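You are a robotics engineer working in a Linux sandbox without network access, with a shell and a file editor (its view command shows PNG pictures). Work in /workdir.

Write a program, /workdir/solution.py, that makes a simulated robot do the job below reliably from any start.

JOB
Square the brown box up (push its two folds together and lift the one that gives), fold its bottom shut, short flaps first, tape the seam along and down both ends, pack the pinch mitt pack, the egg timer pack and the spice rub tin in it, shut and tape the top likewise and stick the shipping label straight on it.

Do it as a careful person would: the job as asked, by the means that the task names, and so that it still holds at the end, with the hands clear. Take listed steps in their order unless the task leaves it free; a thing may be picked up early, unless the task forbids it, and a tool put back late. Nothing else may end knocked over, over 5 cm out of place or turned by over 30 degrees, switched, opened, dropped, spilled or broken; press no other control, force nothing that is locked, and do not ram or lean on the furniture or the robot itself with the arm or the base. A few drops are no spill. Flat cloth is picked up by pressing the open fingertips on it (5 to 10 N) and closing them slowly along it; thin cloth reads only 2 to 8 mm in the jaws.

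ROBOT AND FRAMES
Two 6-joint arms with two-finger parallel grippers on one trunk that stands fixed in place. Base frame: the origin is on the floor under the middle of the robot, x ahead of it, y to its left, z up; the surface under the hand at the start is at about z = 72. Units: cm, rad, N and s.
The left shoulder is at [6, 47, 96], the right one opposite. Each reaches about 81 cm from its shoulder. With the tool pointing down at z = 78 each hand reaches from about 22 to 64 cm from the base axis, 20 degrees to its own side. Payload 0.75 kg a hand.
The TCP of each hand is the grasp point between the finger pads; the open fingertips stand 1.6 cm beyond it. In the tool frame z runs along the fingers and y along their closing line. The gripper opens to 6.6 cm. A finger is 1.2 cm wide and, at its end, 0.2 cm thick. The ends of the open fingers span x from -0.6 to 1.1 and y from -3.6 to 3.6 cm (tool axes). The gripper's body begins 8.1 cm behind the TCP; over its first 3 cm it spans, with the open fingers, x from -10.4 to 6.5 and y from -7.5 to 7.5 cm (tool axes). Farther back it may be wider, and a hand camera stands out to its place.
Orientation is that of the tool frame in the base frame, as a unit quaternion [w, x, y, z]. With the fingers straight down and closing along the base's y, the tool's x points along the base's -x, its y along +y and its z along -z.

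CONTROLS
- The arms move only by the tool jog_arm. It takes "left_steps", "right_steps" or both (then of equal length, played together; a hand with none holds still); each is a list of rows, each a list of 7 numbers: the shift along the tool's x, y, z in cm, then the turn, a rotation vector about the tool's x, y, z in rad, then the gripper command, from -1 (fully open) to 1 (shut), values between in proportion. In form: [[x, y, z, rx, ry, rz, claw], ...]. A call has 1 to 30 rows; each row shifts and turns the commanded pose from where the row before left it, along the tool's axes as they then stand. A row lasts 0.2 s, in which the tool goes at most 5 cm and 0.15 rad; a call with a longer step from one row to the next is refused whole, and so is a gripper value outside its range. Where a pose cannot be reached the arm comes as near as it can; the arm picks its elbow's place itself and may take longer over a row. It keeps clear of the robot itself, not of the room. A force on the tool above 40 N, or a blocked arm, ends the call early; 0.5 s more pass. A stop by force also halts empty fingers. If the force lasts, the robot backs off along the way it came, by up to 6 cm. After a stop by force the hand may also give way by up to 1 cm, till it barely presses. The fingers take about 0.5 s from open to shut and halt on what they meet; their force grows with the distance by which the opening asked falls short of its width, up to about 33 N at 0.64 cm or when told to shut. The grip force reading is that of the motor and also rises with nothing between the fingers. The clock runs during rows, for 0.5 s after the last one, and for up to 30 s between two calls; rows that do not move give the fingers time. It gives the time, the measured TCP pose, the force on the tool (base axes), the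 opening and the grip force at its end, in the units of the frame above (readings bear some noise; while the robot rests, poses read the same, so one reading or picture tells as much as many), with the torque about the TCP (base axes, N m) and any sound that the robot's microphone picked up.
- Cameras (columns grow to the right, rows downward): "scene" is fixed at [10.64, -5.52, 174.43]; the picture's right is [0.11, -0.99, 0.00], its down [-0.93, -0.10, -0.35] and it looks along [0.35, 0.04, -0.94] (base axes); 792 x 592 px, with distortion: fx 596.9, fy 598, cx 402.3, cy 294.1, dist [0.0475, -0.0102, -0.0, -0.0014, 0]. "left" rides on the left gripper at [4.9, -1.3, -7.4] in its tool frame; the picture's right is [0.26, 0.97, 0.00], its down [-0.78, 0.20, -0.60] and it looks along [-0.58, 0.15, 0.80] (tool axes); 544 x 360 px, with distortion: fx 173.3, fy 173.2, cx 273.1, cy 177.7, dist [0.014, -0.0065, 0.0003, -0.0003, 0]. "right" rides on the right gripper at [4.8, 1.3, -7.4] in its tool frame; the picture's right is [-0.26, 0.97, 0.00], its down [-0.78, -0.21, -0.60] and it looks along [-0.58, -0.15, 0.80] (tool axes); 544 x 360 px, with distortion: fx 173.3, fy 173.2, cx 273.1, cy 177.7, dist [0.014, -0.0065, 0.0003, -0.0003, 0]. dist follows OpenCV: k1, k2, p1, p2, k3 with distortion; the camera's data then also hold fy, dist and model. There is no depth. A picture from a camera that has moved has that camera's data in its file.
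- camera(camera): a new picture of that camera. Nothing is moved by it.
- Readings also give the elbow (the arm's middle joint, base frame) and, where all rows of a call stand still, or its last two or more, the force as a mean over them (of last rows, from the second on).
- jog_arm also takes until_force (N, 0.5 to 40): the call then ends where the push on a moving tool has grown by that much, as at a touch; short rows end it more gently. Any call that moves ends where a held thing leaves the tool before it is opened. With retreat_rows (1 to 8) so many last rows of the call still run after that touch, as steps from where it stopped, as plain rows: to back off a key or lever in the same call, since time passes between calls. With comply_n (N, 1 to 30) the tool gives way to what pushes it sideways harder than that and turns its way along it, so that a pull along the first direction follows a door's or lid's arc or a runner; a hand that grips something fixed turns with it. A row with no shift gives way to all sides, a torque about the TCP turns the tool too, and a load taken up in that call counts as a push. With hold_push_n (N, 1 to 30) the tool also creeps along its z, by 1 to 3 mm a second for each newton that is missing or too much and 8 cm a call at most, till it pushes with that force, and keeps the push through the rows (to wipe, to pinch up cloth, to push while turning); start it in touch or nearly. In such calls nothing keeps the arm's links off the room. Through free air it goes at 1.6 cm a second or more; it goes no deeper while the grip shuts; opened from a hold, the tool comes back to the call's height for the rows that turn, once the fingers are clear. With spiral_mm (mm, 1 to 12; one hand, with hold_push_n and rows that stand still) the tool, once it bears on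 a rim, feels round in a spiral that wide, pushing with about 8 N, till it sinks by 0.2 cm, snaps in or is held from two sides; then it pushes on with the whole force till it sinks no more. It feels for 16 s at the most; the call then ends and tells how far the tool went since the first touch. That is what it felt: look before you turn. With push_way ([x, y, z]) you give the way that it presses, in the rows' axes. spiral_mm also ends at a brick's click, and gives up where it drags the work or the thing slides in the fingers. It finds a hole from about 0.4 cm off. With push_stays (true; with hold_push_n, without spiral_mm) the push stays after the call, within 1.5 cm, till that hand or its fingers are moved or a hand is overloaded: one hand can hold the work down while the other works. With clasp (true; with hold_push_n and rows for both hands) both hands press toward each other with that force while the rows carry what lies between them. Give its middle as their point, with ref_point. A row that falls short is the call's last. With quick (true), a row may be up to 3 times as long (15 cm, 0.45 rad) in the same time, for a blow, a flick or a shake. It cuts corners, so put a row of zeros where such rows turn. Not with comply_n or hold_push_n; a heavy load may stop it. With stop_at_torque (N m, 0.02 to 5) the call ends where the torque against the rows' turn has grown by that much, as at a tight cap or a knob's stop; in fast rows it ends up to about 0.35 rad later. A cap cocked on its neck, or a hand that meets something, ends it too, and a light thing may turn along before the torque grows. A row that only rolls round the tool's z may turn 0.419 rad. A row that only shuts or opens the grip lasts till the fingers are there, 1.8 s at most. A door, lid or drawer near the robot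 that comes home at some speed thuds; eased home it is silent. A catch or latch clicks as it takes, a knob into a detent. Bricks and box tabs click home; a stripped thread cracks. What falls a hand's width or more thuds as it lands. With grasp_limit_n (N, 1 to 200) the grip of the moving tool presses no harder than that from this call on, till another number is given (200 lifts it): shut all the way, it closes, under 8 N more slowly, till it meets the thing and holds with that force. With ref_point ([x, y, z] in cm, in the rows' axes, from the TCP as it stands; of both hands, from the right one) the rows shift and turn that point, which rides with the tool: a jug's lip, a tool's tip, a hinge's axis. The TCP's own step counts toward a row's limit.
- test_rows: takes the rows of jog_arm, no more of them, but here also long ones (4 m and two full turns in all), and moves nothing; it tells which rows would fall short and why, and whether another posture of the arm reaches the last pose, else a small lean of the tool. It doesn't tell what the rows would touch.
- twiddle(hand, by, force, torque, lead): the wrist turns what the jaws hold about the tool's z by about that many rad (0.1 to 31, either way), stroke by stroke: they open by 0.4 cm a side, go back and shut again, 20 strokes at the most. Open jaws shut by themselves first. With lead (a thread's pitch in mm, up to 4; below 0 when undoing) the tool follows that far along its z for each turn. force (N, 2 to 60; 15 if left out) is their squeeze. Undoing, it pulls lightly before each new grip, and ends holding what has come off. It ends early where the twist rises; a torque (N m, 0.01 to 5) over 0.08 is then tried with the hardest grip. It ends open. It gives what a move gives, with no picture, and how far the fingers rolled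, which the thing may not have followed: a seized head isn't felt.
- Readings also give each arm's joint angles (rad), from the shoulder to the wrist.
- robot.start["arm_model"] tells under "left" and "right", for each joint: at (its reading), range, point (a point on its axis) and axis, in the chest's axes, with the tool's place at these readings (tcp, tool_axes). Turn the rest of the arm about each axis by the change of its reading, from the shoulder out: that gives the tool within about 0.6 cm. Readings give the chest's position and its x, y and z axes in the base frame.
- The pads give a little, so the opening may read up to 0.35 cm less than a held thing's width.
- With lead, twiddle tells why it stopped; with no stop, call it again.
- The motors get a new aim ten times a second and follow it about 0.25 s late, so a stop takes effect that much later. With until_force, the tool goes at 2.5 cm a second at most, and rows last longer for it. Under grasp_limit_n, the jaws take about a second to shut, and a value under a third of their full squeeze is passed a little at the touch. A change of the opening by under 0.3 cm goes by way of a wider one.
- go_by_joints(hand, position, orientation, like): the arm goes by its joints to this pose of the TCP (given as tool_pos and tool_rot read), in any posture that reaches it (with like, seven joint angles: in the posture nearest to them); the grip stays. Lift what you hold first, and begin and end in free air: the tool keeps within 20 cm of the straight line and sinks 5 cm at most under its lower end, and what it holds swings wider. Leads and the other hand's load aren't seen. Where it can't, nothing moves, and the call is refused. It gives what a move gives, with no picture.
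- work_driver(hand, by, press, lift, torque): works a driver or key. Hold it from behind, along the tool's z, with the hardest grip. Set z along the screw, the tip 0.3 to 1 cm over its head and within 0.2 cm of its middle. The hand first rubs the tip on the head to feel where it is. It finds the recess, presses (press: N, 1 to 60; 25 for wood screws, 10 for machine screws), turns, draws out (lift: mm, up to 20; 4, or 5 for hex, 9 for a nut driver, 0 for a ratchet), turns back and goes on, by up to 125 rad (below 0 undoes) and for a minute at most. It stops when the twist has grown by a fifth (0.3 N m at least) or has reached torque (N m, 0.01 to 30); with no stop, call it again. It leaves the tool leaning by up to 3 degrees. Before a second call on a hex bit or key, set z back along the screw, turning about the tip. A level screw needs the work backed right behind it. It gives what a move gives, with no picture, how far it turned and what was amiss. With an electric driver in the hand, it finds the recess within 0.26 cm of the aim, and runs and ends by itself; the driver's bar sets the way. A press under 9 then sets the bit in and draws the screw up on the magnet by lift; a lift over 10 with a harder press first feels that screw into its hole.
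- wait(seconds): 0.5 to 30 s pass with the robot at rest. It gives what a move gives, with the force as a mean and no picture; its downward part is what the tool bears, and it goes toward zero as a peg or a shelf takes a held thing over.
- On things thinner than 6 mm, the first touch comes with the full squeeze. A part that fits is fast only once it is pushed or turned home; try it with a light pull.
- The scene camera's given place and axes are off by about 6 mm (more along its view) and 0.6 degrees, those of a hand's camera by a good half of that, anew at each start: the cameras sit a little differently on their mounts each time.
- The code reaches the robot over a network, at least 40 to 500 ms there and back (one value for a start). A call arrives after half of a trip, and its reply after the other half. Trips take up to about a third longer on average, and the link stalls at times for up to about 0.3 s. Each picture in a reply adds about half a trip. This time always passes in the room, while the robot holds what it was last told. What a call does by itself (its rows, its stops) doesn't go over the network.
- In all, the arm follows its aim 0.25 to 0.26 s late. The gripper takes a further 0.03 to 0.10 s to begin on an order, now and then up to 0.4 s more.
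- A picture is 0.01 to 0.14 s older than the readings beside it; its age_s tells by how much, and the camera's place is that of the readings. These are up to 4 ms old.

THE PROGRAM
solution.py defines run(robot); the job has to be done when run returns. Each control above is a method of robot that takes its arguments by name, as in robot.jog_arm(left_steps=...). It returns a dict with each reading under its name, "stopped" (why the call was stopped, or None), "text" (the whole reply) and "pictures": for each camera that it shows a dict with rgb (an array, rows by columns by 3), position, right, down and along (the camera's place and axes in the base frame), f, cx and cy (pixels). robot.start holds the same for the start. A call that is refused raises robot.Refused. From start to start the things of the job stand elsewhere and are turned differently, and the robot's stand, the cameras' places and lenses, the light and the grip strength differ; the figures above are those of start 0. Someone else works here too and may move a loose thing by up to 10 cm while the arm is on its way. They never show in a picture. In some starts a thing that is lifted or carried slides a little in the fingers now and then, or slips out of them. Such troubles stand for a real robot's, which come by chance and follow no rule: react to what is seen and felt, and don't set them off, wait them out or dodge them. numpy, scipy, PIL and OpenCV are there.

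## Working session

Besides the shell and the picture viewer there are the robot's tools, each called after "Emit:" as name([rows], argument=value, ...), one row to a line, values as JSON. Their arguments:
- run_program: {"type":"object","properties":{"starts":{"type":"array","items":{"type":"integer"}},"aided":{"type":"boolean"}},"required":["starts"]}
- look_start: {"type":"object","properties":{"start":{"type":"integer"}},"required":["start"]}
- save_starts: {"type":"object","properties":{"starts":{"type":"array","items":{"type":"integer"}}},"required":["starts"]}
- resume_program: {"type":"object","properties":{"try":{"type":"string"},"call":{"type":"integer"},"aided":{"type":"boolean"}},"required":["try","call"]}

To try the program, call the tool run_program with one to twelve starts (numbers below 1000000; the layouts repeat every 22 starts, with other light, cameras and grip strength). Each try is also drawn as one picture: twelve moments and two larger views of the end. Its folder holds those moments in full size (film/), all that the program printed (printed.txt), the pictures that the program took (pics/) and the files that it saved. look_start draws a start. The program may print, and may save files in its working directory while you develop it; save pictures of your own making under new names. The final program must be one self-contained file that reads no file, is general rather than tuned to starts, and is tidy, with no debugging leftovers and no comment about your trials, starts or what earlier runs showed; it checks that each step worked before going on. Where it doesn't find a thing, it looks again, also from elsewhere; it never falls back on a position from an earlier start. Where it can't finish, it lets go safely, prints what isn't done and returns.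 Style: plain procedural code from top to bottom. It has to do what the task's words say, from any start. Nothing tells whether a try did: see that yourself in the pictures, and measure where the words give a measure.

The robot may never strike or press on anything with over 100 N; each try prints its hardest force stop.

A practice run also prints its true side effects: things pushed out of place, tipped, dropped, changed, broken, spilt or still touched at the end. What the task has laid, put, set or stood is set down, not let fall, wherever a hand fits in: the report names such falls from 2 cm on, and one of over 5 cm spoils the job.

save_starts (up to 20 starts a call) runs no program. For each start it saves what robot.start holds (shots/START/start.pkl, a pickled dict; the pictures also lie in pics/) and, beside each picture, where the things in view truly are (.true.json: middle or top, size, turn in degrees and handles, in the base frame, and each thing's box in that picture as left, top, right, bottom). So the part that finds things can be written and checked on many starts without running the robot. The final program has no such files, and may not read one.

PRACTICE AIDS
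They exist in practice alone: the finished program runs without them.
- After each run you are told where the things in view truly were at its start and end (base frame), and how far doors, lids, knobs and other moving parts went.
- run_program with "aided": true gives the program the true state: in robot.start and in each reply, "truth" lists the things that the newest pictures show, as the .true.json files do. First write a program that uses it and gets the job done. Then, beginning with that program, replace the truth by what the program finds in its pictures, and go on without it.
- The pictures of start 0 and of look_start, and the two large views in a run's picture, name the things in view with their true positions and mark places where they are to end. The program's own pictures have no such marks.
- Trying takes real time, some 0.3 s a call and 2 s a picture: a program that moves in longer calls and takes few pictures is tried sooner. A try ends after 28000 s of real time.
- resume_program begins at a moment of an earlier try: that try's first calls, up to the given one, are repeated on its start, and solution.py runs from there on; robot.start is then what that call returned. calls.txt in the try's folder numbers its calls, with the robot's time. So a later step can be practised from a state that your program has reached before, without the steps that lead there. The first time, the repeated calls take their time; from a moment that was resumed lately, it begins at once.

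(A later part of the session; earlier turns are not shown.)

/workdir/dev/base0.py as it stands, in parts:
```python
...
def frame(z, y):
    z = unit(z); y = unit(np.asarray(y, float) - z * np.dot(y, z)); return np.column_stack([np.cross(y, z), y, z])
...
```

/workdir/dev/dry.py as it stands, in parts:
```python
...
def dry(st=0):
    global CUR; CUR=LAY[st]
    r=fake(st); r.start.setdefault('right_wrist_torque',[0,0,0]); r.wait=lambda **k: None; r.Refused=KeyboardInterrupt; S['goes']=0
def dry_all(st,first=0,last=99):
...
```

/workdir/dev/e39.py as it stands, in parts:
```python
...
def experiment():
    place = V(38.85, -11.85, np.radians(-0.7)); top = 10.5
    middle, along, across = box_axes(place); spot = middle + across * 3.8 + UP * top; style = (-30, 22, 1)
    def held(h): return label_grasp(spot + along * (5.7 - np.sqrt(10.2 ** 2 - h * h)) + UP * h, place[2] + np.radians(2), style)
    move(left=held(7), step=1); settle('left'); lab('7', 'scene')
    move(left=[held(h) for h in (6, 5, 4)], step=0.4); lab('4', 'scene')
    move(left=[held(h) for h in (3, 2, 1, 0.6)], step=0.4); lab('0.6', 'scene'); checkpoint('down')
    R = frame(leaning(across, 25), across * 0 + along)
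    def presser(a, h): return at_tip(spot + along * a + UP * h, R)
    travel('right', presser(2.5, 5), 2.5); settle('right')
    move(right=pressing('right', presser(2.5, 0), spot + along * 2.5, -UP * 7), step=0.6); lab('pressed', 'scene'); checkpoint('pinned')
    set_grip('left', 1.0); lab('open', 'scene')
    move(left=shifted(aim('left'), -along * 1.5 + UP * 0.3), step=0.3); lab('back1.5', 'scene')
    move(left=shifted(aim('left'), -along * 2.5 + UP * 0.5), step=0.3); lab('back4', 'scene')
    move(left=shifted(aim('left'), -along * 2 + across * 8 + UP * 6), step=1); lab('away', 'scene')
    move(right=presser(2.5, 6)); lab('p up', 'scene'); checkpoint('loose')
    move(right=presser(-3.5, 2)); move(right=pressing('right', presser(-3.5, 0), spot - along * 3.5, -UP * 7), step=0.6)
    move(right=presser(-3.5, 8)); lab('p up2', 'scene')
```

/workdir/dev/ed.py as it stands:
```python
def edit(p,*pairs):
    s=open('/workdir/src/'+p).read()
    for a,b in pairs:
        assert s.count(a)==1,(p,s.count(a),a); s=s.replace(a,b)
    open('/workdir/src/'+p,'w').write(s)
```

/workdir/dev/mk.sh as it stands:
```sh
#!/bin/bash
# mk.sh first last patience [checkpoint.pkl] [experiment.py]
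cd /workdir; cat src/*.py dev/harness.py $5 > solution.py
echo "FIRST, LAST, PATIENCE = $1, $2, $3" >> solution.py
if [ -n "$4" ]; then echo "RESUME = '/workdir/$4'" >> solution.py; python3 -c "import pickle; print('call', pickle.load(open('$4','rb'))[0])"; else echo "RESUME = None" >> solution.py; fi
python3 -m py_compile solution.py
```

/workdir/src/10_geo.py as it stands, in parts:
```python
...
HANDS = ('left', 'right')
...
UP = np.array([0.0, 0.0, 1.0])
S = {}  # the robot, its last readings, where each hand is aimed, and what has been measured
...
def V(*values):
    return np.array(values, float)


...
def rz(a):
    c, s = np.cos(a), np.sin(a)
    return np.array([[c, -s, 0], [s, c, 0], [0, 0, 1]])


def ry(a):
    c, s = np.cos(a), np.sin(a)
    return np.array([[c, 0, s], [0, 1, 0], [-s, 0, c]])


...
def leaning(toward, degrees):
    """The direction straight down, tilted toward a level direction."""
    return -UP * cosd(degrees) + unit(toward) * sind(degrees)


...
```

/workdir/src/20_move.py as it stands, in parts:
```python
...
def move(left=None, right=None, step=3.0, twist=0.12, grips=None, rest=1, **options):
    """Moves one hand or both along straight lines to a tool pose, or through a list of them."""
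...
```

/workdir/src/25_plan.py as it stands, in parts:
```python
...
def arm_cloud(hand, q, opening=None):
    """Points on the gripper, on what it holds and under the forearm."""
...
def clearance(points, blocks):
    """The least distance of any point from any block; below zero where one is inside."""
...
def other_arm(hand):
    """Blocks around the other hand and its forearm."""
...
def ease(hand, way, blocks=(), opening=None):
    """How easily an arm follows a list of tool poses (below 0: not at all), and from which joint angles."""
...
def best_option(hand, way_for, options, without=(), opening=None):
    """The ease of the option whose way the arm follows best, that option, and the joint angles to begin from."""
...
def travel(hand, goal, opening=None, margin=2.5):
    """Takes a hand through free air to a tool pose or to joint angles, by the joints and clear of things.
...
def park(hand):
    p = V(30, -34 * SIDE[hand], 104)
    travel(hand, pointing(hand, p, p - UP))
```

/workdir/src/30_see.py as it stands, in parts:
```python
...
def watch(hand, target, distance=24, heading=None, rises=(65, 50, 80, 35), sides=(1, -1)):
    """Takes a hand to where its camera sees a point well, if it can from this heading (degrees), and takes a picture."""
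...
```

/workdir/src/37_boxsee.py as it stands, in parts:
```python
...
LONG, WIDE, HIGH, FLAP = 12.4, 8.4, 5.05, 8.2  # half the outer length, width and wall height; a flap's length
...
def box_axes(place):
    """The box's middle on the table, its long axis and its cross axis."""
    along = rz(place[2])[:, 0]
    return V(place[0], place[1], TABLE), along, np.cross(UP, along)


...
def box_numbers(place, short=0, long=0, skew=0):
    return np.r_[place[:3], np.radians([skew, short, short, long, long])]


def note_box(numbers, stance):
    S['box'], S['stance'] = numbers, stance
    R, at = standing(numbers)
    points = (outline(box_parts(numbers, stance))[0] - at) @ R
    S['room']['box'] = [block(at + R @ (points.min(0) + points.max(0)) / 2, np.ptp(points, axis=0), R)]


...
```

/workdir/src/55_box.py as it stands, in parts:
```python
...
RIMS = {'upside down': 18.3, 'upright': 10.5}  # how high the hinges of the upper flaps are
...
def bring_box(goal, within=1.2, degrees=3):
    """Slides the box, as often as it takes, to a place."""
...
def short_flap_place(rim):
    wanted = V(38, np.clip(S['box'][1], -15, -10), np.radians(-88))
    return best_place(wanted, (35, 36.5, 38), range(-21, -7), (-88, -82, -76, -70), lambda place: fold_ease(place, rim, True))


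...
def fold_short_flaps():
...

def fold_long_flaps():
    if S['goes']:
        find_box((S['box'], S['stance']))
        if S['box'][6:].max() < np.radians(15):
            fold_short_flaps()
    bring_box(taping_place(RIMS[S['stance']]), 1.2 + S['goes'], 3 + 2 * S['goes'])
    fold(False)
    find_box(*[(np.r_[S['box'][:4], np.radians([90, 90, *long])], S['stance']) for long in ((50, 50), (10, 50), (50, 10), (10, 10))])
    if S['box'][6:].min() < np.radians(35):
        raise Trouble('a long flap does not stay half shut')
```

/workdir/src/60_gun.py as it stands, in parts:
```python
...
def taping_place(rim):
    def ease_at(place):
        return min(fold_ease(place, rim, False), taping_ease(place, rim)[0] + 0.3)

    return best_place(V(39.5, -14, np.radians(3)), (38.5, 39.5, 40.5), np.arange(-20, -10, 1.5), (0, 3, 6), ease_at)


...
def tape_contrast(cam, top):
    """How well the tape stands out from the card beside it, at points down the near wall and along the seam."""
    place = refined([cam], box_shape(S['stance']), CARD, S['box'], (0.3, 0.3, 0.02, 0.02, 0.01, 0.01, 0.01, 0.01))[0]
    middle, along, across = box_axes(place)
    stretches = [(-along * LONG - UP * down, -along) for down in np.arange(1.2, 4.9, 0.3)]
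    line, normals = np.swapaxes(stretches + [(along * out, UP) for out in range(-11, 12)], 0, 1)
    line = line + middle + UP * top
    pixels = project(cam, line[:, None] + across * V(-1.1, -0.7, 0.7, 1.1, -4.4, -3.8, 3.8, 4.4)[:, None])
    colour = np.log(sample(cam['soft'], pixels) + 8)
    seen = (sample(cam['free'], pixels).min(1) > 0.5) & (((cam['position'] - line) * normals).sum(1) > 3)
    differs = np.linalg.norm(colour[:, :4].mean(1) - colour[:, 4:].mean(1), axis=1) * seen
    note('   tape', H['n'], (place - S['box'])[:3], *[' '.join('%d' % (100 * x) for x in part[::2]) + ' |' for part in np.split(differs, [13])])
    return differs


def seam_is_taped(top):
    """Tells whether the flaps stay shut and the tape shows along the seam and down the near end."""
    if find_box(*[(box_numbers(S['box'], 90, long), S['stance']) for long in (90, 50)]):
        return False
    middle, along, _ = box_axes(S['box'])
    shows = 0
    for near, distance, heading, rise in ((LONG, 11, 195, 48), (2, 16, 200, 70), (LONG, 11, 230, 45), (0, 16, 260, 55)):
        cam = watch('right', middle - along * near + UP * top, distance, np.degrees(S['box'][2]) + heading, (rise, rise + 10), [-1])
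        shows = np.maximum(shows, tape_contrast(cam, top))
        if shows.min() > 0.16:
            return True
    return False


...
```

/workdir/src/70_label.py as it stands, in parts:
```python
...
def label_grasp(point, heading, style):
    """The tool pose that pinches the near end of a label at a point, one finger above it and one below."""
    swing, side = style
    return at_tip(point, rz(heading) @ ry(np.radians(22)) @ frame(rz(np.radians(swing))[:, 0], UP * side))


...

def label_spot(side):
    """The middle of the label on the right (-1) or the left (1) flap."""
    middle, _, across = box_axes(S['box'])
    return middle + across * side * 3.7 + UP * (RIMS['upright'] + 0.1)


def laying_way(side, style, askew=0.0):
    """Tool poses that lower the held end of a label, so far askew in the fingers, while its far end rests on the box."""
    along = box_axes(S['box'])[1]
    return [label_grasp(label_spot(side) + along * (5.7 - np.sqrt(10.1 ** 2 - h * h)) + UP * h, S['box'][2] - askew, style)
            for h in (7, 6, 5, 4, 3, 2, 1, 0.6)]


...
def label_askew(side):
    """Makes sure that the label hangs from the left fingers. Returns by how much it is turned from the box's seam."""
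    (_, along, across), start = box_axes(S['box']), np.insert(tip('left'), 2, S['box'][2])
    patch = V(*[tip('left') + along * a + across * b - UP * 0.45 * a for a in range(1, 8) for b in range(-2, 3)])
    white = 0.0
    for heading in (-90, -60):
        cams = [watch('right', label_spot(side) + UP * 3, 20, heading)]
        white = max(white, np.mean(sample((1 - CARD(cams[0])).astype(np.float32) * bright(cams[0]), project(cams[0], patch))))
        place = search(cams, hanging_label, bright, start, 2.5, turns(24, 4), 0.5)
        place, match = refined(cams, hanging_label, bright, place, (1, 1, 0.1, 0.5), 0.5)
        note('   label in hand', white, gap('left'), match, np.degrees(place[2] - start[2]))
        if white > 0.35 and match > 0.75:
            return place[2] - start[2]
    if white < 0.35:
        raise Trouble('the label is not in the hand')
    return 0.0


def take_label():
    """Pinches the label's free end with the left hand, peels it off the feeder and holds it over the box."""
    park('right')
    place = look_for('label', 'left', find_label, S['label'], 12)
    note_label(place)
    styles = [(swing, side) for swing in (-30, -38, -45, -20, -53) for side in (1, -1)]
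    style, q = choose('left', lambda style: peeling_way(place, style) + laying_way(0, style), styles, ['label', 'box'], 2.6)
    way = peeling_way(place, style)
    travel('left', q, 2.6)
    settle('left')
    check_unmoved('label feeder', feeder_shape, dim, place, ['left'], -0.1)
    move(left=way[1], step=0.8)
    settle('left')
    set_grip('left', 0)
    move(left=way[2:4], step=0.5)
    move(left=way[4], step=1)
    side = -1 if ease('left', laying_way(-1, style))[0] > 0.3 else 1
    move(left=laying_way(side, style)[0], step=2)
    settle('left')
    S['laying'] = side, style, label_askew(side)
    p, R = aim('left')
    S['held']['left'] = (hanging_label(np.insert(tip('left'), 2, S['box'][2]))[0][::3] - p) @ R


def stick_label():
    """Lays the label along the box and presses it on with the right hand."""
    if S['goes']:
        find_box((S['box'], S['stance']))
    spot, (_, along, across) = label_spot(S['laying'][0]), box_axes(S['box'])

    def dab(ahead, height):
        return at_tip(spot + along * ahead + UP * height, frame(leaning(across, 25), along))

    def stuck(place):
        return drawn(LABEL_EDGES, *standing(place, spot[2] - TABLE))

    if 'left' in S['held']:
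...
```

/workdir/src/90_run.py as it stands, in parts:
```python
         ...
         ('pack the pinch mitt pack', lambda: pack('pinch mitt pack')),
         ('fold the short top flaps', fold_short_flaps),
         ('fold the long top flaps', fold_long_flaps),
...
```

View /workdir/view/v.png

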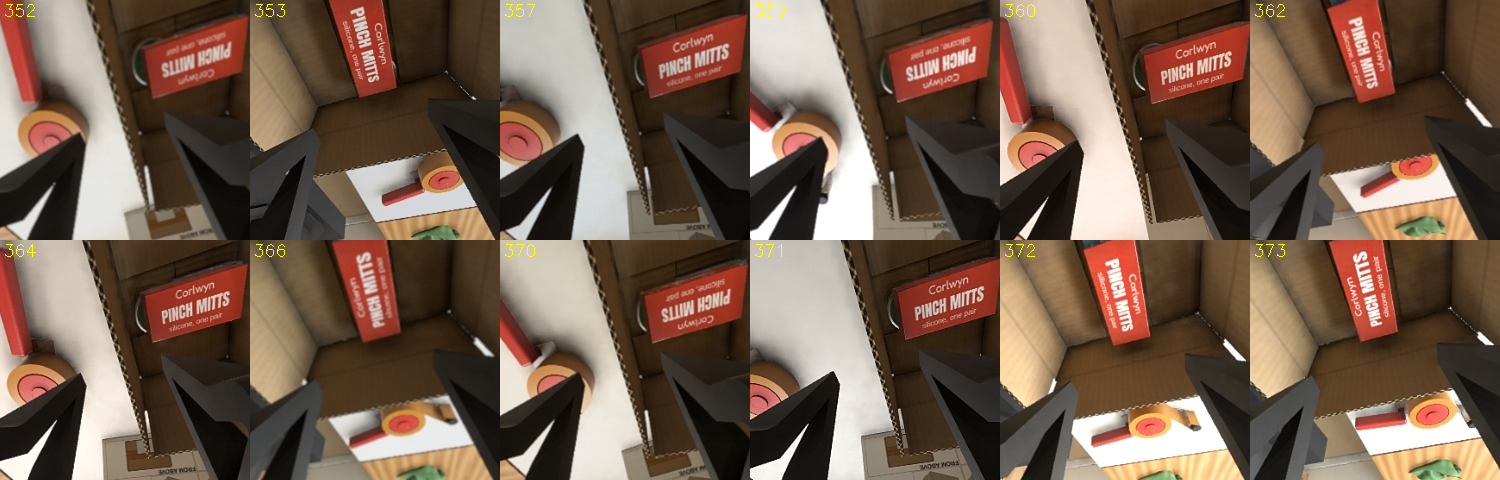

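View /workdir/view/a.png

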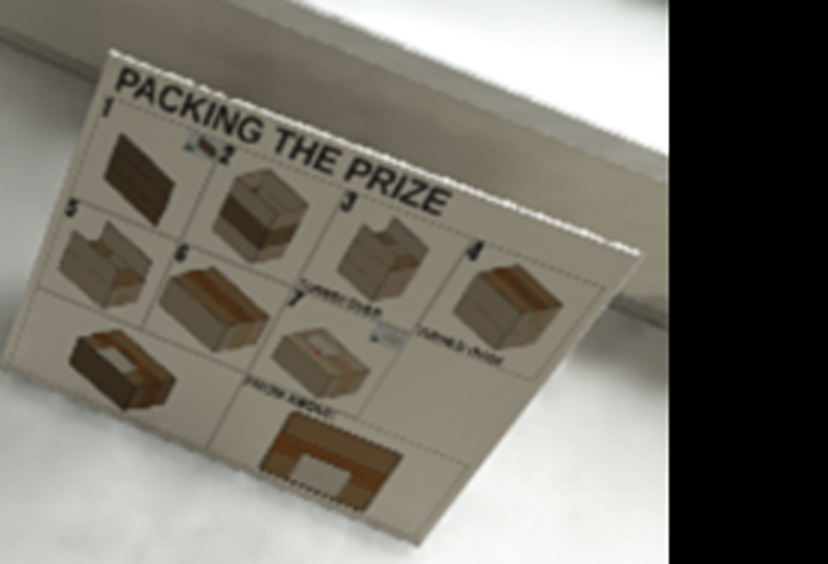

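```bash
cd /workdir && grep -n -A48 "^def watch" src/30_see.py | cut -d- -f2- | cut -c1-170; cat src/37_boxsee.py; cat dev/dry.py | head -90; cat dev/dryall
```

```text
1)):
    """Takes a hand to where its camera sees a point well, if it can from this heading (degrees), and takes a picture."""
    if heading is None:
        heading = bearing(hand, target)

    def way(style):
        swing, rise, side = style
        back = rz(np.radians(heading + swing))[:, 0]
        z = leaning(-back, 90 - rise)
        return [(target - z * distance, frame(z, side * np.cross(UP, back)) @ ry(0.27))]

    styles = itertools.product((0, 25, -25, 50, -50, 90, -90, 180), rises, sides)
    travel(hand, best_option(hand, way, styles, (), 6.6)[2], 6.6)
    S['watcher'] = hand
    return look(hand)


def coloured(hues, pale, dark=0.08, glare=0.0):
    """A function that tells for each pixel how well it has a hue in this range and is neither paler nor darker.

    Bright pixels may be paler by so much glare.
    """
    def tone(cam):
        h, s, v = np.moveaxis(cam['hsv'], -1, 0)
        return ((h - hues[0]) % 360 <= (hues[1] - hues[0]) % 360) * np.clip((s + glare * v - pale) / 0.1, 0, 1) * (v > dark)
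    return tone


def bright(cam):
    return np.clip(np.log(cam['hsv'][..., 2] + 0.02) / 1.6 + 1, 0, 1)


def dim(cam):
    return 1 - bright(cam)


RED, BLUE, GREEN = coloured((340, 19), 0.18), coloured((185, 230), 0.18, glare=0.1), coloured((68, 160), 0.17, glare=0.13)
CARD, LIT_CARD, ORANGE = coloured((20, 52), 0.19, 0.16), coloured((20, 52), 0.19, 0.45), coloured((20, 45), 0.5, 0.2)


def edge_points(edges, spacing=0.6):
    """Points along edges (start, end, further directions), with each one's tangent and those directions."""
    rows = []
    for a, b, *directions in edges:
        a, b = V(*a), V(*b)
        n = max(1, round(np.linalg.norm(b - a) / spacing))
        rows += [(a + (b - a) * t, unit(b - a), *directions) for t in (np.arange(n) + 0.5) / n]
    return np.array(rows).transpose(1, 0, 2)



# ---------------------------------------------------------------- finding the opened box
# Its numbers: its place, its skew, and how far the two short and the two long flaps of its open end are folded.

LONG, WIDE, HIGH, FLAP = 12.4, 8.4, 5.05, 8.2  # half the outer length, width and wall height; a flap's length
WALLS = prism(V((12, -8.4, 0), (12.4, -8, 0), (12.4, 8, 0), (12, 8.4, 0), (-12, 8.4, 0), (-12.4, 8, 0), (-12.4, -8, 0),
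                (-12, -8.4, 0)), -HIGH, HIGH, 0.9)
SHORT_FLAP, LONG_FLAP = (prism(rectangle(0, 0.4, -half, half), 0, 8.1, 0.9) for half in (7.7, 11.7))
HINGES = ((SHORT_FLAP, np.pi, 12, 4.68), (SHORT_FLAP, 0, 12, 4.68), (LONG_FLAP, np.pi / 2, 8, HIGH), (LONG_FLAP, -np.pi / 2, 8, HIGH))
# How the box is turned, how high its middle is, and how far the flaps of its other end are folded.
STANCES = {'on its side': (turn((1, 0, 0), 90), WIDE, 0), 'upside down': (np.eye(3), HIGH + 8.1, 0),
           'on its end': (turn((0, 1, 0), -90), LONG, 90), 'upright': (np.eye(3), HIGH + 0.4, 90)}


def box_axes(place):
    """The box's middle on the table, its long axis and its cross axis."""
    along = rz(place[2])[:, 0]
    return V(place[0], place[1], TABLE), along, np.cross(UP, along)


def box_parts(numbers, stance):
    """The walls and the flaps as placed solids."""
    turned, height, shut = STANCES[stance]
    skew = V((1, np.sin(numbers[3]), 0), (0, np.cos(numbers[3]), 0), (0, 0, 1))
    R, at = rz(numbers[2]) @ turned @ skew, V(numbers[0], numbers[1], TABLE + height)
    if stance == 'on its side':
        at += R[:, 1] * 8 - UP * 8
    parts = [(WALLS, R, at)]
    for end, angles in ((R, numbers[4:8]), (R * V(1, 1, -1), np.radians([shut] * 4))):
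        for (flap, heading, out, up), angle in zip(HINGES, angles):
            parts.append((flap, end @ rz(heading) @ ry(-angle), at + end @ rz(heading) @ V(out, 0, up)))
    return parts


def box_shape(stance):
    return lambda numbers: outline(box_parts(numbers, stance))


def box_numbers(place, short=0, long=0, skew=0):
    return np.r_[place[:3], np.radians([skew, short, short, long, long])]


def note_box(numbers, stance):
    S['box'], S['stance'] = numbers, stance
    R, at = standing(numbers)
    points = (outline(box_parts(numbers, stance))[0] - at) @ R
    S['room']['box'] = [block(at + R @ (points.min(0) + points.max(0)) / 2, np.ptp(points, axis=0), R)]


def fit_box(cams, numbers, stance, most=24):
    shape = box_shape(stance)
    numbers = search(cams, shape, CARD, numbers, 12, turns(most, 4), 1.2)
    numbers, match = refined(cams, shape, CARD, numbers, (1, 1, 0.1, 0.06, 0.1, 0.1, 0.1, 0.1))
    return match * (0.5 + 0.5 * contrast(cams, shape(numbers), CARD, 1)), numbers, stance


def find_box(*guesses):
    """Looks at the box with all cameras and notes it. Tells which of the guesses (numbers, stance) is right.

    The first guess is the one expected; another has to fit clearly better.
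    """
    note_box(*guesses[0])
    for distance, heading, most in ((27, 105, 24), (33, 130, 48)):
        middle = S['room']['box'][0][0]
        cams = [watch(hand, middle, distance, -heading * SIDE[hand]) for hand in HANDS] + [look('scene')]
        fits = [fit_box(cams, *guess, most) for guess in guesses]
        best = int(np.argmax([fit[0] - 0.05 * (i > 0) for i, fit in enumerate(fits)]))
        told('box', fits[best][1], *[fit[0] for fit in fits])
        if fits[best][0] > 0.5:
            note_box(*fits[best][1:])
            return best
    raise Trouble('the box is not to be seen as it should stand')


def check_box_unmoved():
    check_unmoved('box', box_shape(S['stance']), CARD, S['box'])
exec(open('/workdir/dev/load.py').read())
import traceback
exec(open('/workdir/src/50_square.py').read().replace('if not 29 < span < 38','if False'))
LAY=pickle.load(open('/workdir/dev/layouts.pkl','rb')); SC=[]; H={'n':0}
def show(*a,**k): pass
state=th=checkpoint=check_unmoved=check_grip=look=show
def note(*a,**k):
    if a and a[0]=='   choose':
        SC.append('%s%.1f'%(a[1][0],a[2][0]))
    if a and a[0]=='   place': SC.append('P%.1f(%g,%g,%g)'%(a[1],*a[2],a[3]))
    if a and a[0]=='   berth': SC.append('B%.1f>%.1f(%g,%g,%.0f)'%(a[4],a[3],*a[1][:2],a[2]))
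    if a and a[0]=='   relay': SC.append('R%.1f'%a[2][0])
def play(paths,rest=1,**o):
    for h,p in paths.items(): S['aim'][h]=nearest_posture(h,*forward(h,p[-1]),p[-1])
def run_joints(h,path): S['aim'][h]=path[-1]
def joints(h): return S['aim'][h] if h in S['aim'] else np.delete(S['reading'][h+'_joint angles'],2)
def find_flat(c,near,*a): return near if 'box' in S else V(*CUR['flat'])
def find_gun(c,near,*a): return V(*CUR['gun'])
def find_label(c,near,*a): return V(*CUR['label'])
def find_tray(c,near,*a): return V(*CUR['tray'])
def find_leaflet(c,near,*a): return V(*CUR['leaflet'])
def find_thing(c,near,span,name): return S.get(name,V(*CUR[name]))
def fit_box(cams,numbers,stance,most): return 0.9,numbers,stance
def camera_against_flat(c,p): return dict(name=CAM[0])
CAM=['scene']
def look(n): CAM[0]=n
def refined(c,sh,t,start,*a): return start,1
H['truth']={}
def tight(hand, slack, G):
    x = {k: V(*v).round(1).tolist() for k, v in G.items() if min(v) < 0.8}
    if x or slack < -0.5: SC.append('T(%s %.1f %s %s)'%(hand[0], slack, x, traceback.extract_stack()[-3].name))
def contrast(*a): return 1
import re; exec(re.search(r'def peek.*?(?=def checkpoint)', open('/workdir/dev/harness.py').read(), re.S).group(0).replace("note('   peek failed', hand, e)", 'print(e)'))
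def gap(h): return S['grip'][h]
check_box_unmoved=show
exec(open('/workdir/src/60_gun.py').read().replace('if missing < 1.2','if True').replace("if 'rip' not in","if 0 and 'rip' not in"))
exec(open('/workdir/src/70_label.py').read().replace('white = np','white = 1 or np').replace('place, match = refined(cams, stuck, bright, search(','place, match = (V(0,0,S["box"][2]),1) or (cams,(').replace('told(','0 and told('))
def label_askew(side): return 0.0
TC=[0]
def tape_contrast(cam,top):
    TC[0]+=1; p,R=aim('right'); SC.append('V(%.0f,%.0f,%.0f x%.0f z%.0f)'%(*p,np.degrees(np.arctan2(R[1,0],R[0,0])),np.degrees(np.arccos(-R[2,2])))) if len(sys.argv)<4 else 0
    return V(1.0*(TC[0]%4==0))
_begin=begin
exec(open('/workdir/src/90_run.py').read())
def calibrate(v,p): return p
def dry(st=0):
    global CUR; CUR=LAY[st]
    r=fake(st); r.start.setdefault('right_wrist_torque',[0,0,0]); r.wait=lambda **k: None; r.Refused=KeyboardInterrupt; S['goes']=0
def dry_all(st,first=0,last=99):
    dry(st); out=[]; t=time.time()
    for i,(what,step) in enumerate(STEPS[:last+1]):
        del SC[:]
        try: step()
        except Trouble as e:
            tb=traceback.extract_tb(sys.exc_info()[2]); out.append('%d:%s !! %s @ %s'%(i,' '.join(SC),e,[(f.name,f.lineno) for f in tb[1:-1]])); break
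        low=[s for s in SC if s[0] not in 'lr' or float(s[1:])<0.55]
        if low: out.append('%d:%s'%(i,' '.join(low)))
    print(st,'%.0fs'%(time.time()-t),' | '.join(out),flush=True)
def force(h): return np.zeros(3)
#!/bin/bash
cd /workdir; export OMP_NUM_THREADS=1 OPENBLAS_NUM_THREADS=1
timeout 550 python3 dev/t51.py 0 1 2 3 4 5 6 7 8 9 10 > /tmp/a.txt 2>&1 &  timeout 550 python3 dev/t51.py 11 12 13 14 15 16 17 18 19 20 21 > /tmp/b.txt 2>&1; wait; cat /tmp/a.txt /tmp/b.txt | sed -E 's/ \| [0-9]+:P(1\.[0-9]|0\.[89])\([^)]*\)//g; s/ \| 1[0-2]:R0\.[5-9]//g' | cut -c1-420
```

```bash
cd /workdir && grep -n "^def watch" src/30_see.py; cat dev/t51.py; cat > dev/t110.py <<'E'
exec(open('/workdir/dev/dry.py').read())
import io, contextlib
for st in map(int, sys.argv[1:]):
    with contextlib.redirect_stdout(io.StringIO()): dry_all(st, last=1)
    out=[]
    for stance in RIMS:
        S['stance']=stance; S['box']=box_numbers(V(38,-14,0))
        pl=taping_place(RIMS[stance])+V(1,0,0.03)
        note_box(box_numbers(pl,90,90),stance)
        middle,along,across=box_axes(pl); top=RIMS[stance]
        for near,distance,heading,rise in ((-LONG,9,-45,55),(-LONG,6,-35,70),(-LONG-2,9,-65,50),(-LONG-3,7,-60,70)):
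            target=middle-along*near+UP*top
            def way(style):
                swing, rise, side = style
                back = rz(np.radians(heading+np.degrees(pl[2]) + swing))[:, 0]
                z = leaning(-back, 90 - rise)
                return [(target - z * distance, frame(z, side * np.cross(UP, back)) @ ry(0.27))]
            sc,style,q=best_option('right',way,itertools.product((0, 25, -25, 50, -50, 90, -90, 180),(rise,rise+10),[-1]),(),6.6)
            p,R=way(style)[0]; cam=p+R@V(4.8,1.3,-7.4)-middle-UP*top
            out.append('%.1f%+d(%.0f,%.0f,%.0f)'%(sc,style[0],cam@along-LONG,cam@across,cam[2]))
        out.append('|')
    print(st,pl[:2],*out)
E
python3 dev/t110.py 0 1 5 10 12 14 18 20 21
```

```text
96:def watch(hand, target, distance=24, heading=None, rises=(65, 50, 80, 35), sides=(1, -1)):
exec(open('/workdir/dev/dry.py').read())
for st in map(int,sys.argv[1:]): dry_all(st)
0 [ 41.5 -14. ] 1.0-50(-2,-12,13) 1.0-90(-5,-5,13) 1.0-25(1,-13,12) 0.6-90(-4,-3,14) | 1.0-50(-2,-12,13) 1.0-50(-1,-8,13) 1.0-25(1,-13,12) 1.0-90(-4,-3,14) |
1 [ 41.5 -14. ] 1.0-50(-2,-12,13) 1.0-90(-5,-5,13) 1.0-25(1,-13,12) 0.6-90(-4,-3,14) | 1.0-50(-2,-12,13) 1.0-50(-1,-8,13) 1.0-25(1,-13,12) 1.0-90(-4,-3,14) |
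5 [ 41.5 -14. ] 1.0-50(-2,-12,13) 1.0-90(-5,-5,13) 1.0-25(1,-13,12) 0.6-90(-4,-3,14) | 1.0-50(-2,-12,13) 1.0-50(-1,-8,13) 1.0-25(1,-13,12) 1.0-90(-4,-3,14) |
10 [ 41.5 -14. ] 1.0-50(-2,-12,13) 1.0-90(-5,-5,13) 1.0-25(1,-13,12) 0.6-90(-4,-3,14) | 1.0-50(-2,-12,13) 1.0-50(-1,-8,13) 1.0-25(1,-13,12) 1.0-90(-4,-3,14) |
12 [ 41.5 -14. ] 1.0-50(-2,-12,13) 1.0-90(-5,-5,13) 1.0-25(1,-13,12) 0.6-90(-4,-3,14) | 1.0-50(-2,-12,13) 1.0-50(-1,-8,13) 1.0-25(1,-13,12) 1.0-90(-4,-3,14) |
14 [ 41.5 -14. ] 1.0-50(-2,-12,13) 1.0-90(-5,-5,13) 1.0-25(1,-13,12) 0.6-90(-4,-3,14) | 1.0-50(-2,-12,13) 1.0-50(-1,-8,13) 1.0-25(1,-13,12) 1.0-90(-4,-3,14) |
18 [ 41.5 -14. ] 1.0-50(-2,-12,13) 1.0-90(-5,-5,13) 1.0-25(1,-13,12) 0.6-90(-4,-3,14) | 1.0-50(-2,-12,13) 1.0-50(-1,-8,13) 1.0-25(1,-13,12) 1.0-90(-4,-3,14) |
20 [ 41.5 -17. ] 1.0-25(3,-12,13) 1.0+0(3,-4,14) 1.0-25(1,-13,12) 1.0-90(-4,-3,14) | 1.0-25(3,-12,13) 1.0+0(3,-4,14) 1.0-25(1,-13,12) 1.0-50(-1,-7,14) |
21 [ 41.5 -14. ] 1.0-50(-2,-12,13) 1.0-90(-5,-5,13) 1.0-25(1,-13,12) 0.6-90(-4,-3,14) | 1.0-50(-2,-12,13) 1.0-50(-1,-8,13) 1.0-25(1,-13,12) 1.0-90(-4,-3,14) |
```

```bash
cd /workdir && sed -i 's/((-LONG,9,-45,55),(-LONG,6,-35,70),(-LONG-2,9,-65,50),(-LONG-3,7,-60,70))/((-20,4,210,80),(-21,5,210,70),(-22,6,210,65),(-23,6,220,75))/; s/,\[-1\]),(),6.6)/,[1]),(),6.6)/' dev/t110.py && python3 dev/t110.py 0 1 2 3 4 5 6 7 8 9 10 11 12 13 14 15 16 17 18 19 20 21
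```

```text
0 [ 41.5 -14. ] 1.0+25(9,-0,13) 1.0+25(8,-2,14) 1.0+25(9,-4,14) 0.9+0(11,-2,15) | 1.0+25(9,-0,13) 1.0+25(8,-2,14) 1.0+25(9,-4,14) 1.0+0(11,-2,15) |
1 [ 41.5 -14. ] 1.0+25(9,-0,13) 1.0+25(8,-2,14) 1.0+25(9,-4,14) 0.9+0(11,-2,15) | 1.0+25(9,-0,13) 1.0+25(8,-2,14) 1.0+25(9,-4,14) 1.0+0(11,-2,15) |
2 [ 41.5 -14. ] 1.0+25(9,-0,13) 1.0+25(8,-2,14) 1.0+25(9,-4,14) 0.9+0(11,-2,15) | 1.0+25(9,-0,13) 1.0+25(8,-2,14) 1.0+25(9,-4,14) 1.0+0(11,-2,15) |
3 [ 41.5 -14. ] 1.0+25(9,-0,13) 1.0+25(8,-2,14) 1.0+25(9,-4,14) 0.9+0(11,-2,15) | 1.0+25(9,-0,13) 1.0+25(8,-2,14) 1.0+25(9,-4,14) 1.0+0(11,-2,15) |
4 [ 41.5 -14. ] 1.0+25(9,-0,13) 1.0+25(8,-2,14) 1.0+25(9,-4,14) 0.9+0(11,-2,15) | 1.0+25(9,-0,13) 1.0+25(8,-2,14) 1.0+25(9,-4,14) 1.0+0(11,-2,15) |
5 [ 41.5 -14. ] 1.0+25(9,-0,13) 1.0+25(8,-2,14) 1.0+25(9,-4,14) 0.9+0(11,-2,15) | 1.0+25(9,-0,13) 1.0+25(8,-2,14) 1.0+25(9,-4,14) 1.0+0(11,-2,15) |
6 [ 41.5 -14. ] 1.0+25(9,-0,13) 1.0+25(8,-2,14) 1.0+25(9,-4,14) 0.9+0(11,-2,15) | 1.0+25(9,-0,13) 1.0+25(8,-2,14) 1.0+25(9,-4,14) 1.0+0(11,-2,15) |
7 [ 41.5 -14. ] 1.0+25(9,-0,13) 1.0+25(8,-2,14) 1.0+25(9,-4,14) 0.9+0(11,-2,15) | 1.0+25(9,-0,13) 1.0+25(8,-2,14) 1.0+25(9,-4,14) 1.0+0(11,-2,15) |
8 [ 41.5 -14. ] 1.0+25(9,-0,13) 1.0+25(8,-2,14) 1.0+25(9,-4,14) 0.9+0(11,-2,15) | 1.0-25(8,-1,13) 1.0-25(7,-1,14) 1.0-25(6,-2,14) 0.5-25(10,-2,15) |
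9 [ 41.5 -14. ] 1.0+25(9,-0,13) 1.0+25(8,-2,14) 1.0+25(9,-4,14) 0.9+0(11,-2,15) | 1.0+25(9,-0,13) 1.0+25(8,-2,14) 1.0+25(9,-4,14) 1.0+0(11,-2,15) |
10 [ 41.5 -14. ] 1.0+25(9,-0,13) 1.0+25(8,-2,14) 1.0+25(9,-4,14) 0.9+0(11,-2,15) | 1.0-25(8,-1,13) 1.0-25(7,-1,14) 1.0-25(6,-2,14) 0.5-50(9,-1,15) |
11 [ 41.5 -14. ] 1.0+25(9,-0,13) 1.0+25(8,-2,14) 1.0+25(9,-4,14) 0.9+0(11,-2,15) | 1.0+25(9,-0,13) 1.0+25(8,-2,14) 1.0+25(9,-4,14) 1.0+0(11,-2,15) |
12 [ 41.5 -14. ] 1.0+25(9,-0,13) 1.0+25(8,-2,14) 1.0+25(9,-4,14) 0.9+0(11,-2,15) | 1.0+25(9,-0,13) 1.0+25(8,-2,14) 1.0+25(9,-4,14) 1.0+0(11,-2,15) |
13 [ 41.5 -14. ] 1.0+25(9,-0,13) 1.0+25(8,-2,14) 1.0+25(9,-4,14) 0.9+0(11,-2,15) | 1.0+25(9,-0,13) 1.0+25(8,-2,14) 1.0+25(9,-4,14) 1.0+0(11,-2,15) |
14 [ 41.5 -14. ] 1.0+25(9,-0,13) 1.0+25(8,-2,14) 1.0+25(9,-4,14) 0.9+0(11,-2,15) | 1.0-25(8,-1,13) 1.0-25(7,-1,14) 1.0-25(6,-2,14) 0.5-25(10,-2,15) |
15 [ 41.5 -14. ] 1.0+25(9,-0,13) 1.0+25(8,-2,14) 1.0+25(9,-4,14) 0.9+0(11,-2,15) | 1.0+25(9,-0,13) 1.0+25(8,-2,14) 1.0+25(9,-4,14) 1.0+0(11,-2,15) |
16 [ 41.5 -14. ] 1.0+25(9,-0,13) 1.0+25(8,-2,14) 1.0+25(9,-4,14) 0.9+0(11,-2,15) | 1.0+25(9,-0,13) 1.0+25(8,-2,14) 1.0+25(9,-4,14) 1.0+0(11,-2,15) |
17 [ 41.5 -14. ] 1.0+25(9,-0,13) 1.0+25(8,-2,14) 1.0+25(9,-4,14) 0.9+0(11,-2,15) | 1.0+25(9,-0,13) 1.0+25(8,-2,14) 1.0+25(9,-4,14) 1.0+0(11,-2,15) |
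18 [ 41.5 -14. ] 1.0+25(9,-0,13) 1.0+25(8,-2,14) 1.0+25(9,-4,14) 0.9+0(11,-2,15) | 1.0+25(9,-0,13) 1.0+25(8,-2,14) 1.0+25(9,-4,14) 1.0+0(11,-2,15) |
19 [ 41.5 -14. ] 1.0+25(9,-0,13) 1.0+25(8,-2,14) 1.0+25(9,-4,14) 0.9+0(11,-2,15) | 1.0+25(9,-0,13) 1.0+25(8,-2,14) 1.0+25(9,-4,14) 1.0+0(11,-2,15) |
20 [ 41.5 -17. ] 1.0+25(9,-0,13) 1.0+25(8,-2,14) 1.0+25(9,-4,14) 1.0+0(11,-2,15) | 1.0+25(9,-0,13) 1.0+25(8,-2,14) 1.0+25(9,-4,14) 1.0-50(9,-1,15) |
21 [ 41.5 -14. ] 1.0+25(9,-0,13) 1.0+25(8,-2,14) 1.0+25(9,-4,14) 0.9+0(11,-2,15) | 1.0+25(9,-0,13) 1.0+25(8,-2,14) 1.0+25(9,-4,14) 1.0+0(11,-2,15) |
```

```bash
cd /workdir && cp -r src /tmp/src_111 && cp -r src dev/src_111 && python3 - <<'E'
import sys; sys.path.insert(0,'/workdir/dev'); from ed import edit
edit('60_gun.py',
("at points down the near wall and along the seam.","at points down both ends and along the seam."),
("    stretches = [(-along * LONG - UP * down, -along) for down in np.arange(1.2, 4.9, 0.3)]\n    line, normals = np.swapaxes(stretches + ",
 "    ends = [(out * LONG - UP * down, out) for out in (-along, along) for down in np.arange(1.2, 4.9, 0.3)]\n    line, normals = np.swapaxes(ends + "),
("np.split(differs, [13])","np.split(differs, [13, 26])"),
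("the tape shows along the seam and down the near end.","the tape shows along the seam and down both ends."),
("""    for near, distance, heading, rise in ((LONG, 11, 195, 48), (2, 16, 200, 70), (LONG, 11, 230, 45), (0, 16, 260, 55)):
        cam = watch('right', middle - along * near + UP * top, distance, np.degrees(S['box'][2]) + heading, (rise, rise + 10), [-1])
""","""    for near, distance, heading, rise, side in ((LONG, 11, 195, 48, -1), (-20, 4, 220, 80, 1), (2, 16, 200, 70, -1),
                                                (LONG, 11, 230, 45, -1), (0, 16, 260, 55, -1), (-21, 5, 190, 70, 1)):
        cam = watch('right', middle - along * near + UP * top, distance, np.degrees(S['box'][2]) + heading, (rise, rise + 10), [side])
"""))
edit('55_box.py',
("def fold_long_flaps():","""def fold_short_top_flaps():
    \"\"\"Turns the box on the same way round as before, which brings the flap for the label to the left hand's side.\"\"\"
    if S['box'][2] > -np.pi / 4:
        S['box'][2] -= np.pi
        bring_box(short_flap_place(RIMS['upright']), 1.5, 5)
    fold_short_flaps()


def fold_long_flaps():"""))
edit('90_run.py',("('fold the short top flaps', fold_short_flaps)","('fold the short top flaps', fold_short_top_flaps)"))
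edit('70_label.py',
('''def label_spot(side):
    """The middle of the label on the right (-1) or the left (1) flap."""''','''def label_spot():
    """Where the middle of the label goes, on the left flap."""'''),
("across * side * 3.7","across * 3.8"),
("def laying_way(side, style, askew=0.0):","def laying_way(style, askew=0.0):"),
("label_grasp(label_spot(side) +","label_grasp(label_spot() +"),
("def label_askew(side):","def label_askew():"),
("watch('right', label_spot(side) +","watch('right', label_spot() +"),
("laying_way(0, style)","laying_way(style)"),
("""    side = -1 if ease('left', laying_way(-1, style))[0] > 0.3 else 1
    move(left=laying_way(side, style)[0], step=2)""","    move(left=laying_way(style)[0], step=2)"),
("S['laying'] = side, style, label_askew(side)","S['laying'] = style, label_askew()"),
("label_spot(S['laying'][0])","label_spot()"))
E
sed -i 's/def label_askew(side)/def label_askew()/; s/TC\[0\]%4==0/TC[0]%6==0/' dev/dry.py; dev/dryall; dev/mk.sh 0 17 6
```

```text
0 12s 2:B0.1>0.9(42,-10,-96) T(l 0.3 {'arm': [-0.9, -0.9]} watch) T(l 1.7 {'arm': [31.3, 0.5]} park)
1 13s 3:P1.0(38,-10,-88) T(l 0.3 {'arm': [-0.9, -0.9]} watch) T(l 1.7 {'arm': [31.3, 0.5]} park)
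2 13s 3:P1.0(38,-13,-88) T(l 0.3 {'arm': [-0.9, -0.9]} watch) T(l 1.7 {'arm': [31.3, 0.5]} park)
3 13s 2:B0.8>1.0(42,-10,-78) T(l 0.3 {'arm': [-0.9, -0.9]} watch) T(l 1.7 {'arm': [31.3, 0.5]} park)
4 13s 2:B0.8>1.0(36,-9,-90) T(l 0.3 {'arm': [-0.9, -0.9]} watch) T(l 1.7 {'arm': [31.3, 0.5]} park)
5 13s 2:B-0.1>1.0(38,-7,-90) T(l 0.3 {'arm': [-0.9, -0.9]} watch) T(l 1.7 {'arm': [31.3, 0.5]} park)
6 13s 2:B0.8>1.0(40,-7,-90) T(l 0.3 {'arm': [-0.9, -0.9]} watch) T(l 1.7 {'arm': [31.3, 0.5]} park)
7 14s 2:B-0.9>0.9(34,-7,-90) B0.5>0.9(34,-7,-90) T(l 0.3 {'arm': [-0.9, -0.9]} watch) T(l 1.7 {'arm': [31.3, 0.5]} park)
8 12s 2:B0.4>1.0(42,-10,-96) T(l 0.3 {'arm': [-0.9, -0.9]} watch) T(l 1.7 {'arm': [31.3, 0.5]} park)
9 16s 2:B0.4>1.0(38,-17,-90) T(l 0.3 {'arm': [-0.9, -0.9]} watch) T(l 1.7 {'arm': [31.3, 0.5]} park)
10 13s 2:B-0.2>0.9(34,-16,-90) T(l 0.3 {'arm': [-0.9, -0.9]} watch) T(l 1.7 {'arm': [31.3, 0.5]} park)
11 12s 3:P1.0(38,-10,-88) T(l 0.3 {'arm': [-0.9, -0.9]} watch) T(l 1.7 {'arm': [31.3, 0.5]} park)
12 13s 2:B0.3>1.0(44,-9,-90) T(l 0.3 {'arm': [-0.9, -0.9]} watch) T(l 1.7 {'arm': [31.3, 0.5]} park)
13 14s 2:B-0.5>1.0(44,-12,-96) R0.3 T(l 0.3 {'arm': [-0.9, -0.9]} watch) T(l 1.7 {'arm': [31.3, 0.5]} park)
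14 15s 2:B-2.4>1.0(40,-18,-78) | 11:R0.4 T(l 0.3 {'arm': [-0.0, -0.0]} watch)
15 15s 2:B-0.3>1.0(40,-17,-84) l0.5 R0.4 T(l 0.3 {'arm': [-0.9, -0.9]} watch) T(l 1.7 {'arm': [31.3, 0.5]} park)
16 12s 3:P1.0(38,-15,-88) T(l 0.3 {'arm': [-0.9, -0.9]} watch) T(l 1.7 {'arm': [31.3, 0.5]} park)
17 13s 2:B-0.3>0.9(36,-15,-90) R0.5 T(l 0.3 {'arm': [-0.9, -0.9]} watch) T(l 1.7 {'arm': [31.3, 0.5]} park)
18 13s 2:B-0.2>0.6(40,-9,-90) R0.4 T(l 0.3 {'arm': [-0.9, -0.9]} watch) T(l 1.7 {'arm': [31.3, 0.5]} park)
19 12s 3:P1.0(38,-14,-88) T(l 0.3 {'arm': [-0.9, -0.9]} watch) T(l 1.7 {'arm': [31.3, 0.5]} park)
20 21s 2:B-1.1>0.6(34,-21,-90) B-4.8>0.7(34,-21,-90) l0.3 | 3:P0.7(35,-20,-82) r0.5 | 8:P0.7(37,-20,6) l0.4 R0.2 | 11:R0.3 R0.3 | 13:P0.6(35,-20,-82) r0.5
21 12s 2:B-1.9>0.9(38,-18,-90) l0.3 T(l 0.3 {'arm': [-0.9, -0.9]} watch) T(l 1.9 {'arm': [33.3, 0.7]} park)
```

```bash
cd /workdir && python3 - <<'E'
import sys; sys.path.insert(0,'/workdir/dev'); from ed import edit
edit('30_see.py',
("""    travel(hand, best_option(hand, way, styles, (), 6.6)[2], 6.6)
""","""    q, other = best_option(hand, way, styles, (), 6.6)[2], HANDS[hand == 'left']
    if q is not None and S['grip'][other] > 0 and clearance(arm_cloud(hand, q, 6.6), other_arm(hand)) < 3:
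        park(other)
    travel(hand, q, 6.6)
"""))
E
dev/dryall; dev/mk.sh 0 17 6
```

```text
0 12s 2:B0.1>0.9(42,-10,-96)
1 12s 3:P1.0(38,-10,-88)
2 12s 3:P1.0(38,-13,-88)
3 13s 2:B0.8>1.0(42,-10,-78)
4 13s 2:B0.8>1.0(36,-9,-90)
5 12s 2:B-0.1>1.0(38,-7,-90)
6 12s 2:B0.8>1.0(40,-7,-90)
7 14s 2:B-0.9>0.9(34,-7,-90) B0.5>0.9(34,-7,-90)
8 13s 2:B0.4>1.0(42,-10,-96)
9 17s 2:B0.4>1.0(38,-17,-90)
10 13s 2:B-0.2>0.9(34,-16,-90)
11 12s 3:P1.0(38,-10,-88)
12 13s 2:B0.3>1.0(44,-9,-90)
13 14s 2:B-0.5>1.0(44,-12,-96) R0.3
14 14s 2:B-2.4>1.0(40,-18,-78) | 11:R0.4
15 14s 2:B-0.3>1.0(40,-17,-84) l0.5 R0.4
16 11s 3:P1.0(38,-15,-88)
17 12s 2:B-0.3>0.9(36,-15,-90) R0.5
18 13s 2:B-0.2>0.6(40,-9,-90) R0.4
19 12s 3:P1.0(38,-14,-88)
20 22s 2:B-1.1>0.6(34,-21,-90) B-4.8>0.7(34,-21,-90) l0.3 | 3:P0.7(35,-20,-82) r0.5 | 8:P0.7(37,-20,6) l0.4 R0.2 | 11:R0.3 R0.3 | 13:P0.6(35,-20,-82) r0.5
21 12s 2:B-1.9>0.9(38,-18,-90) l0.3
```

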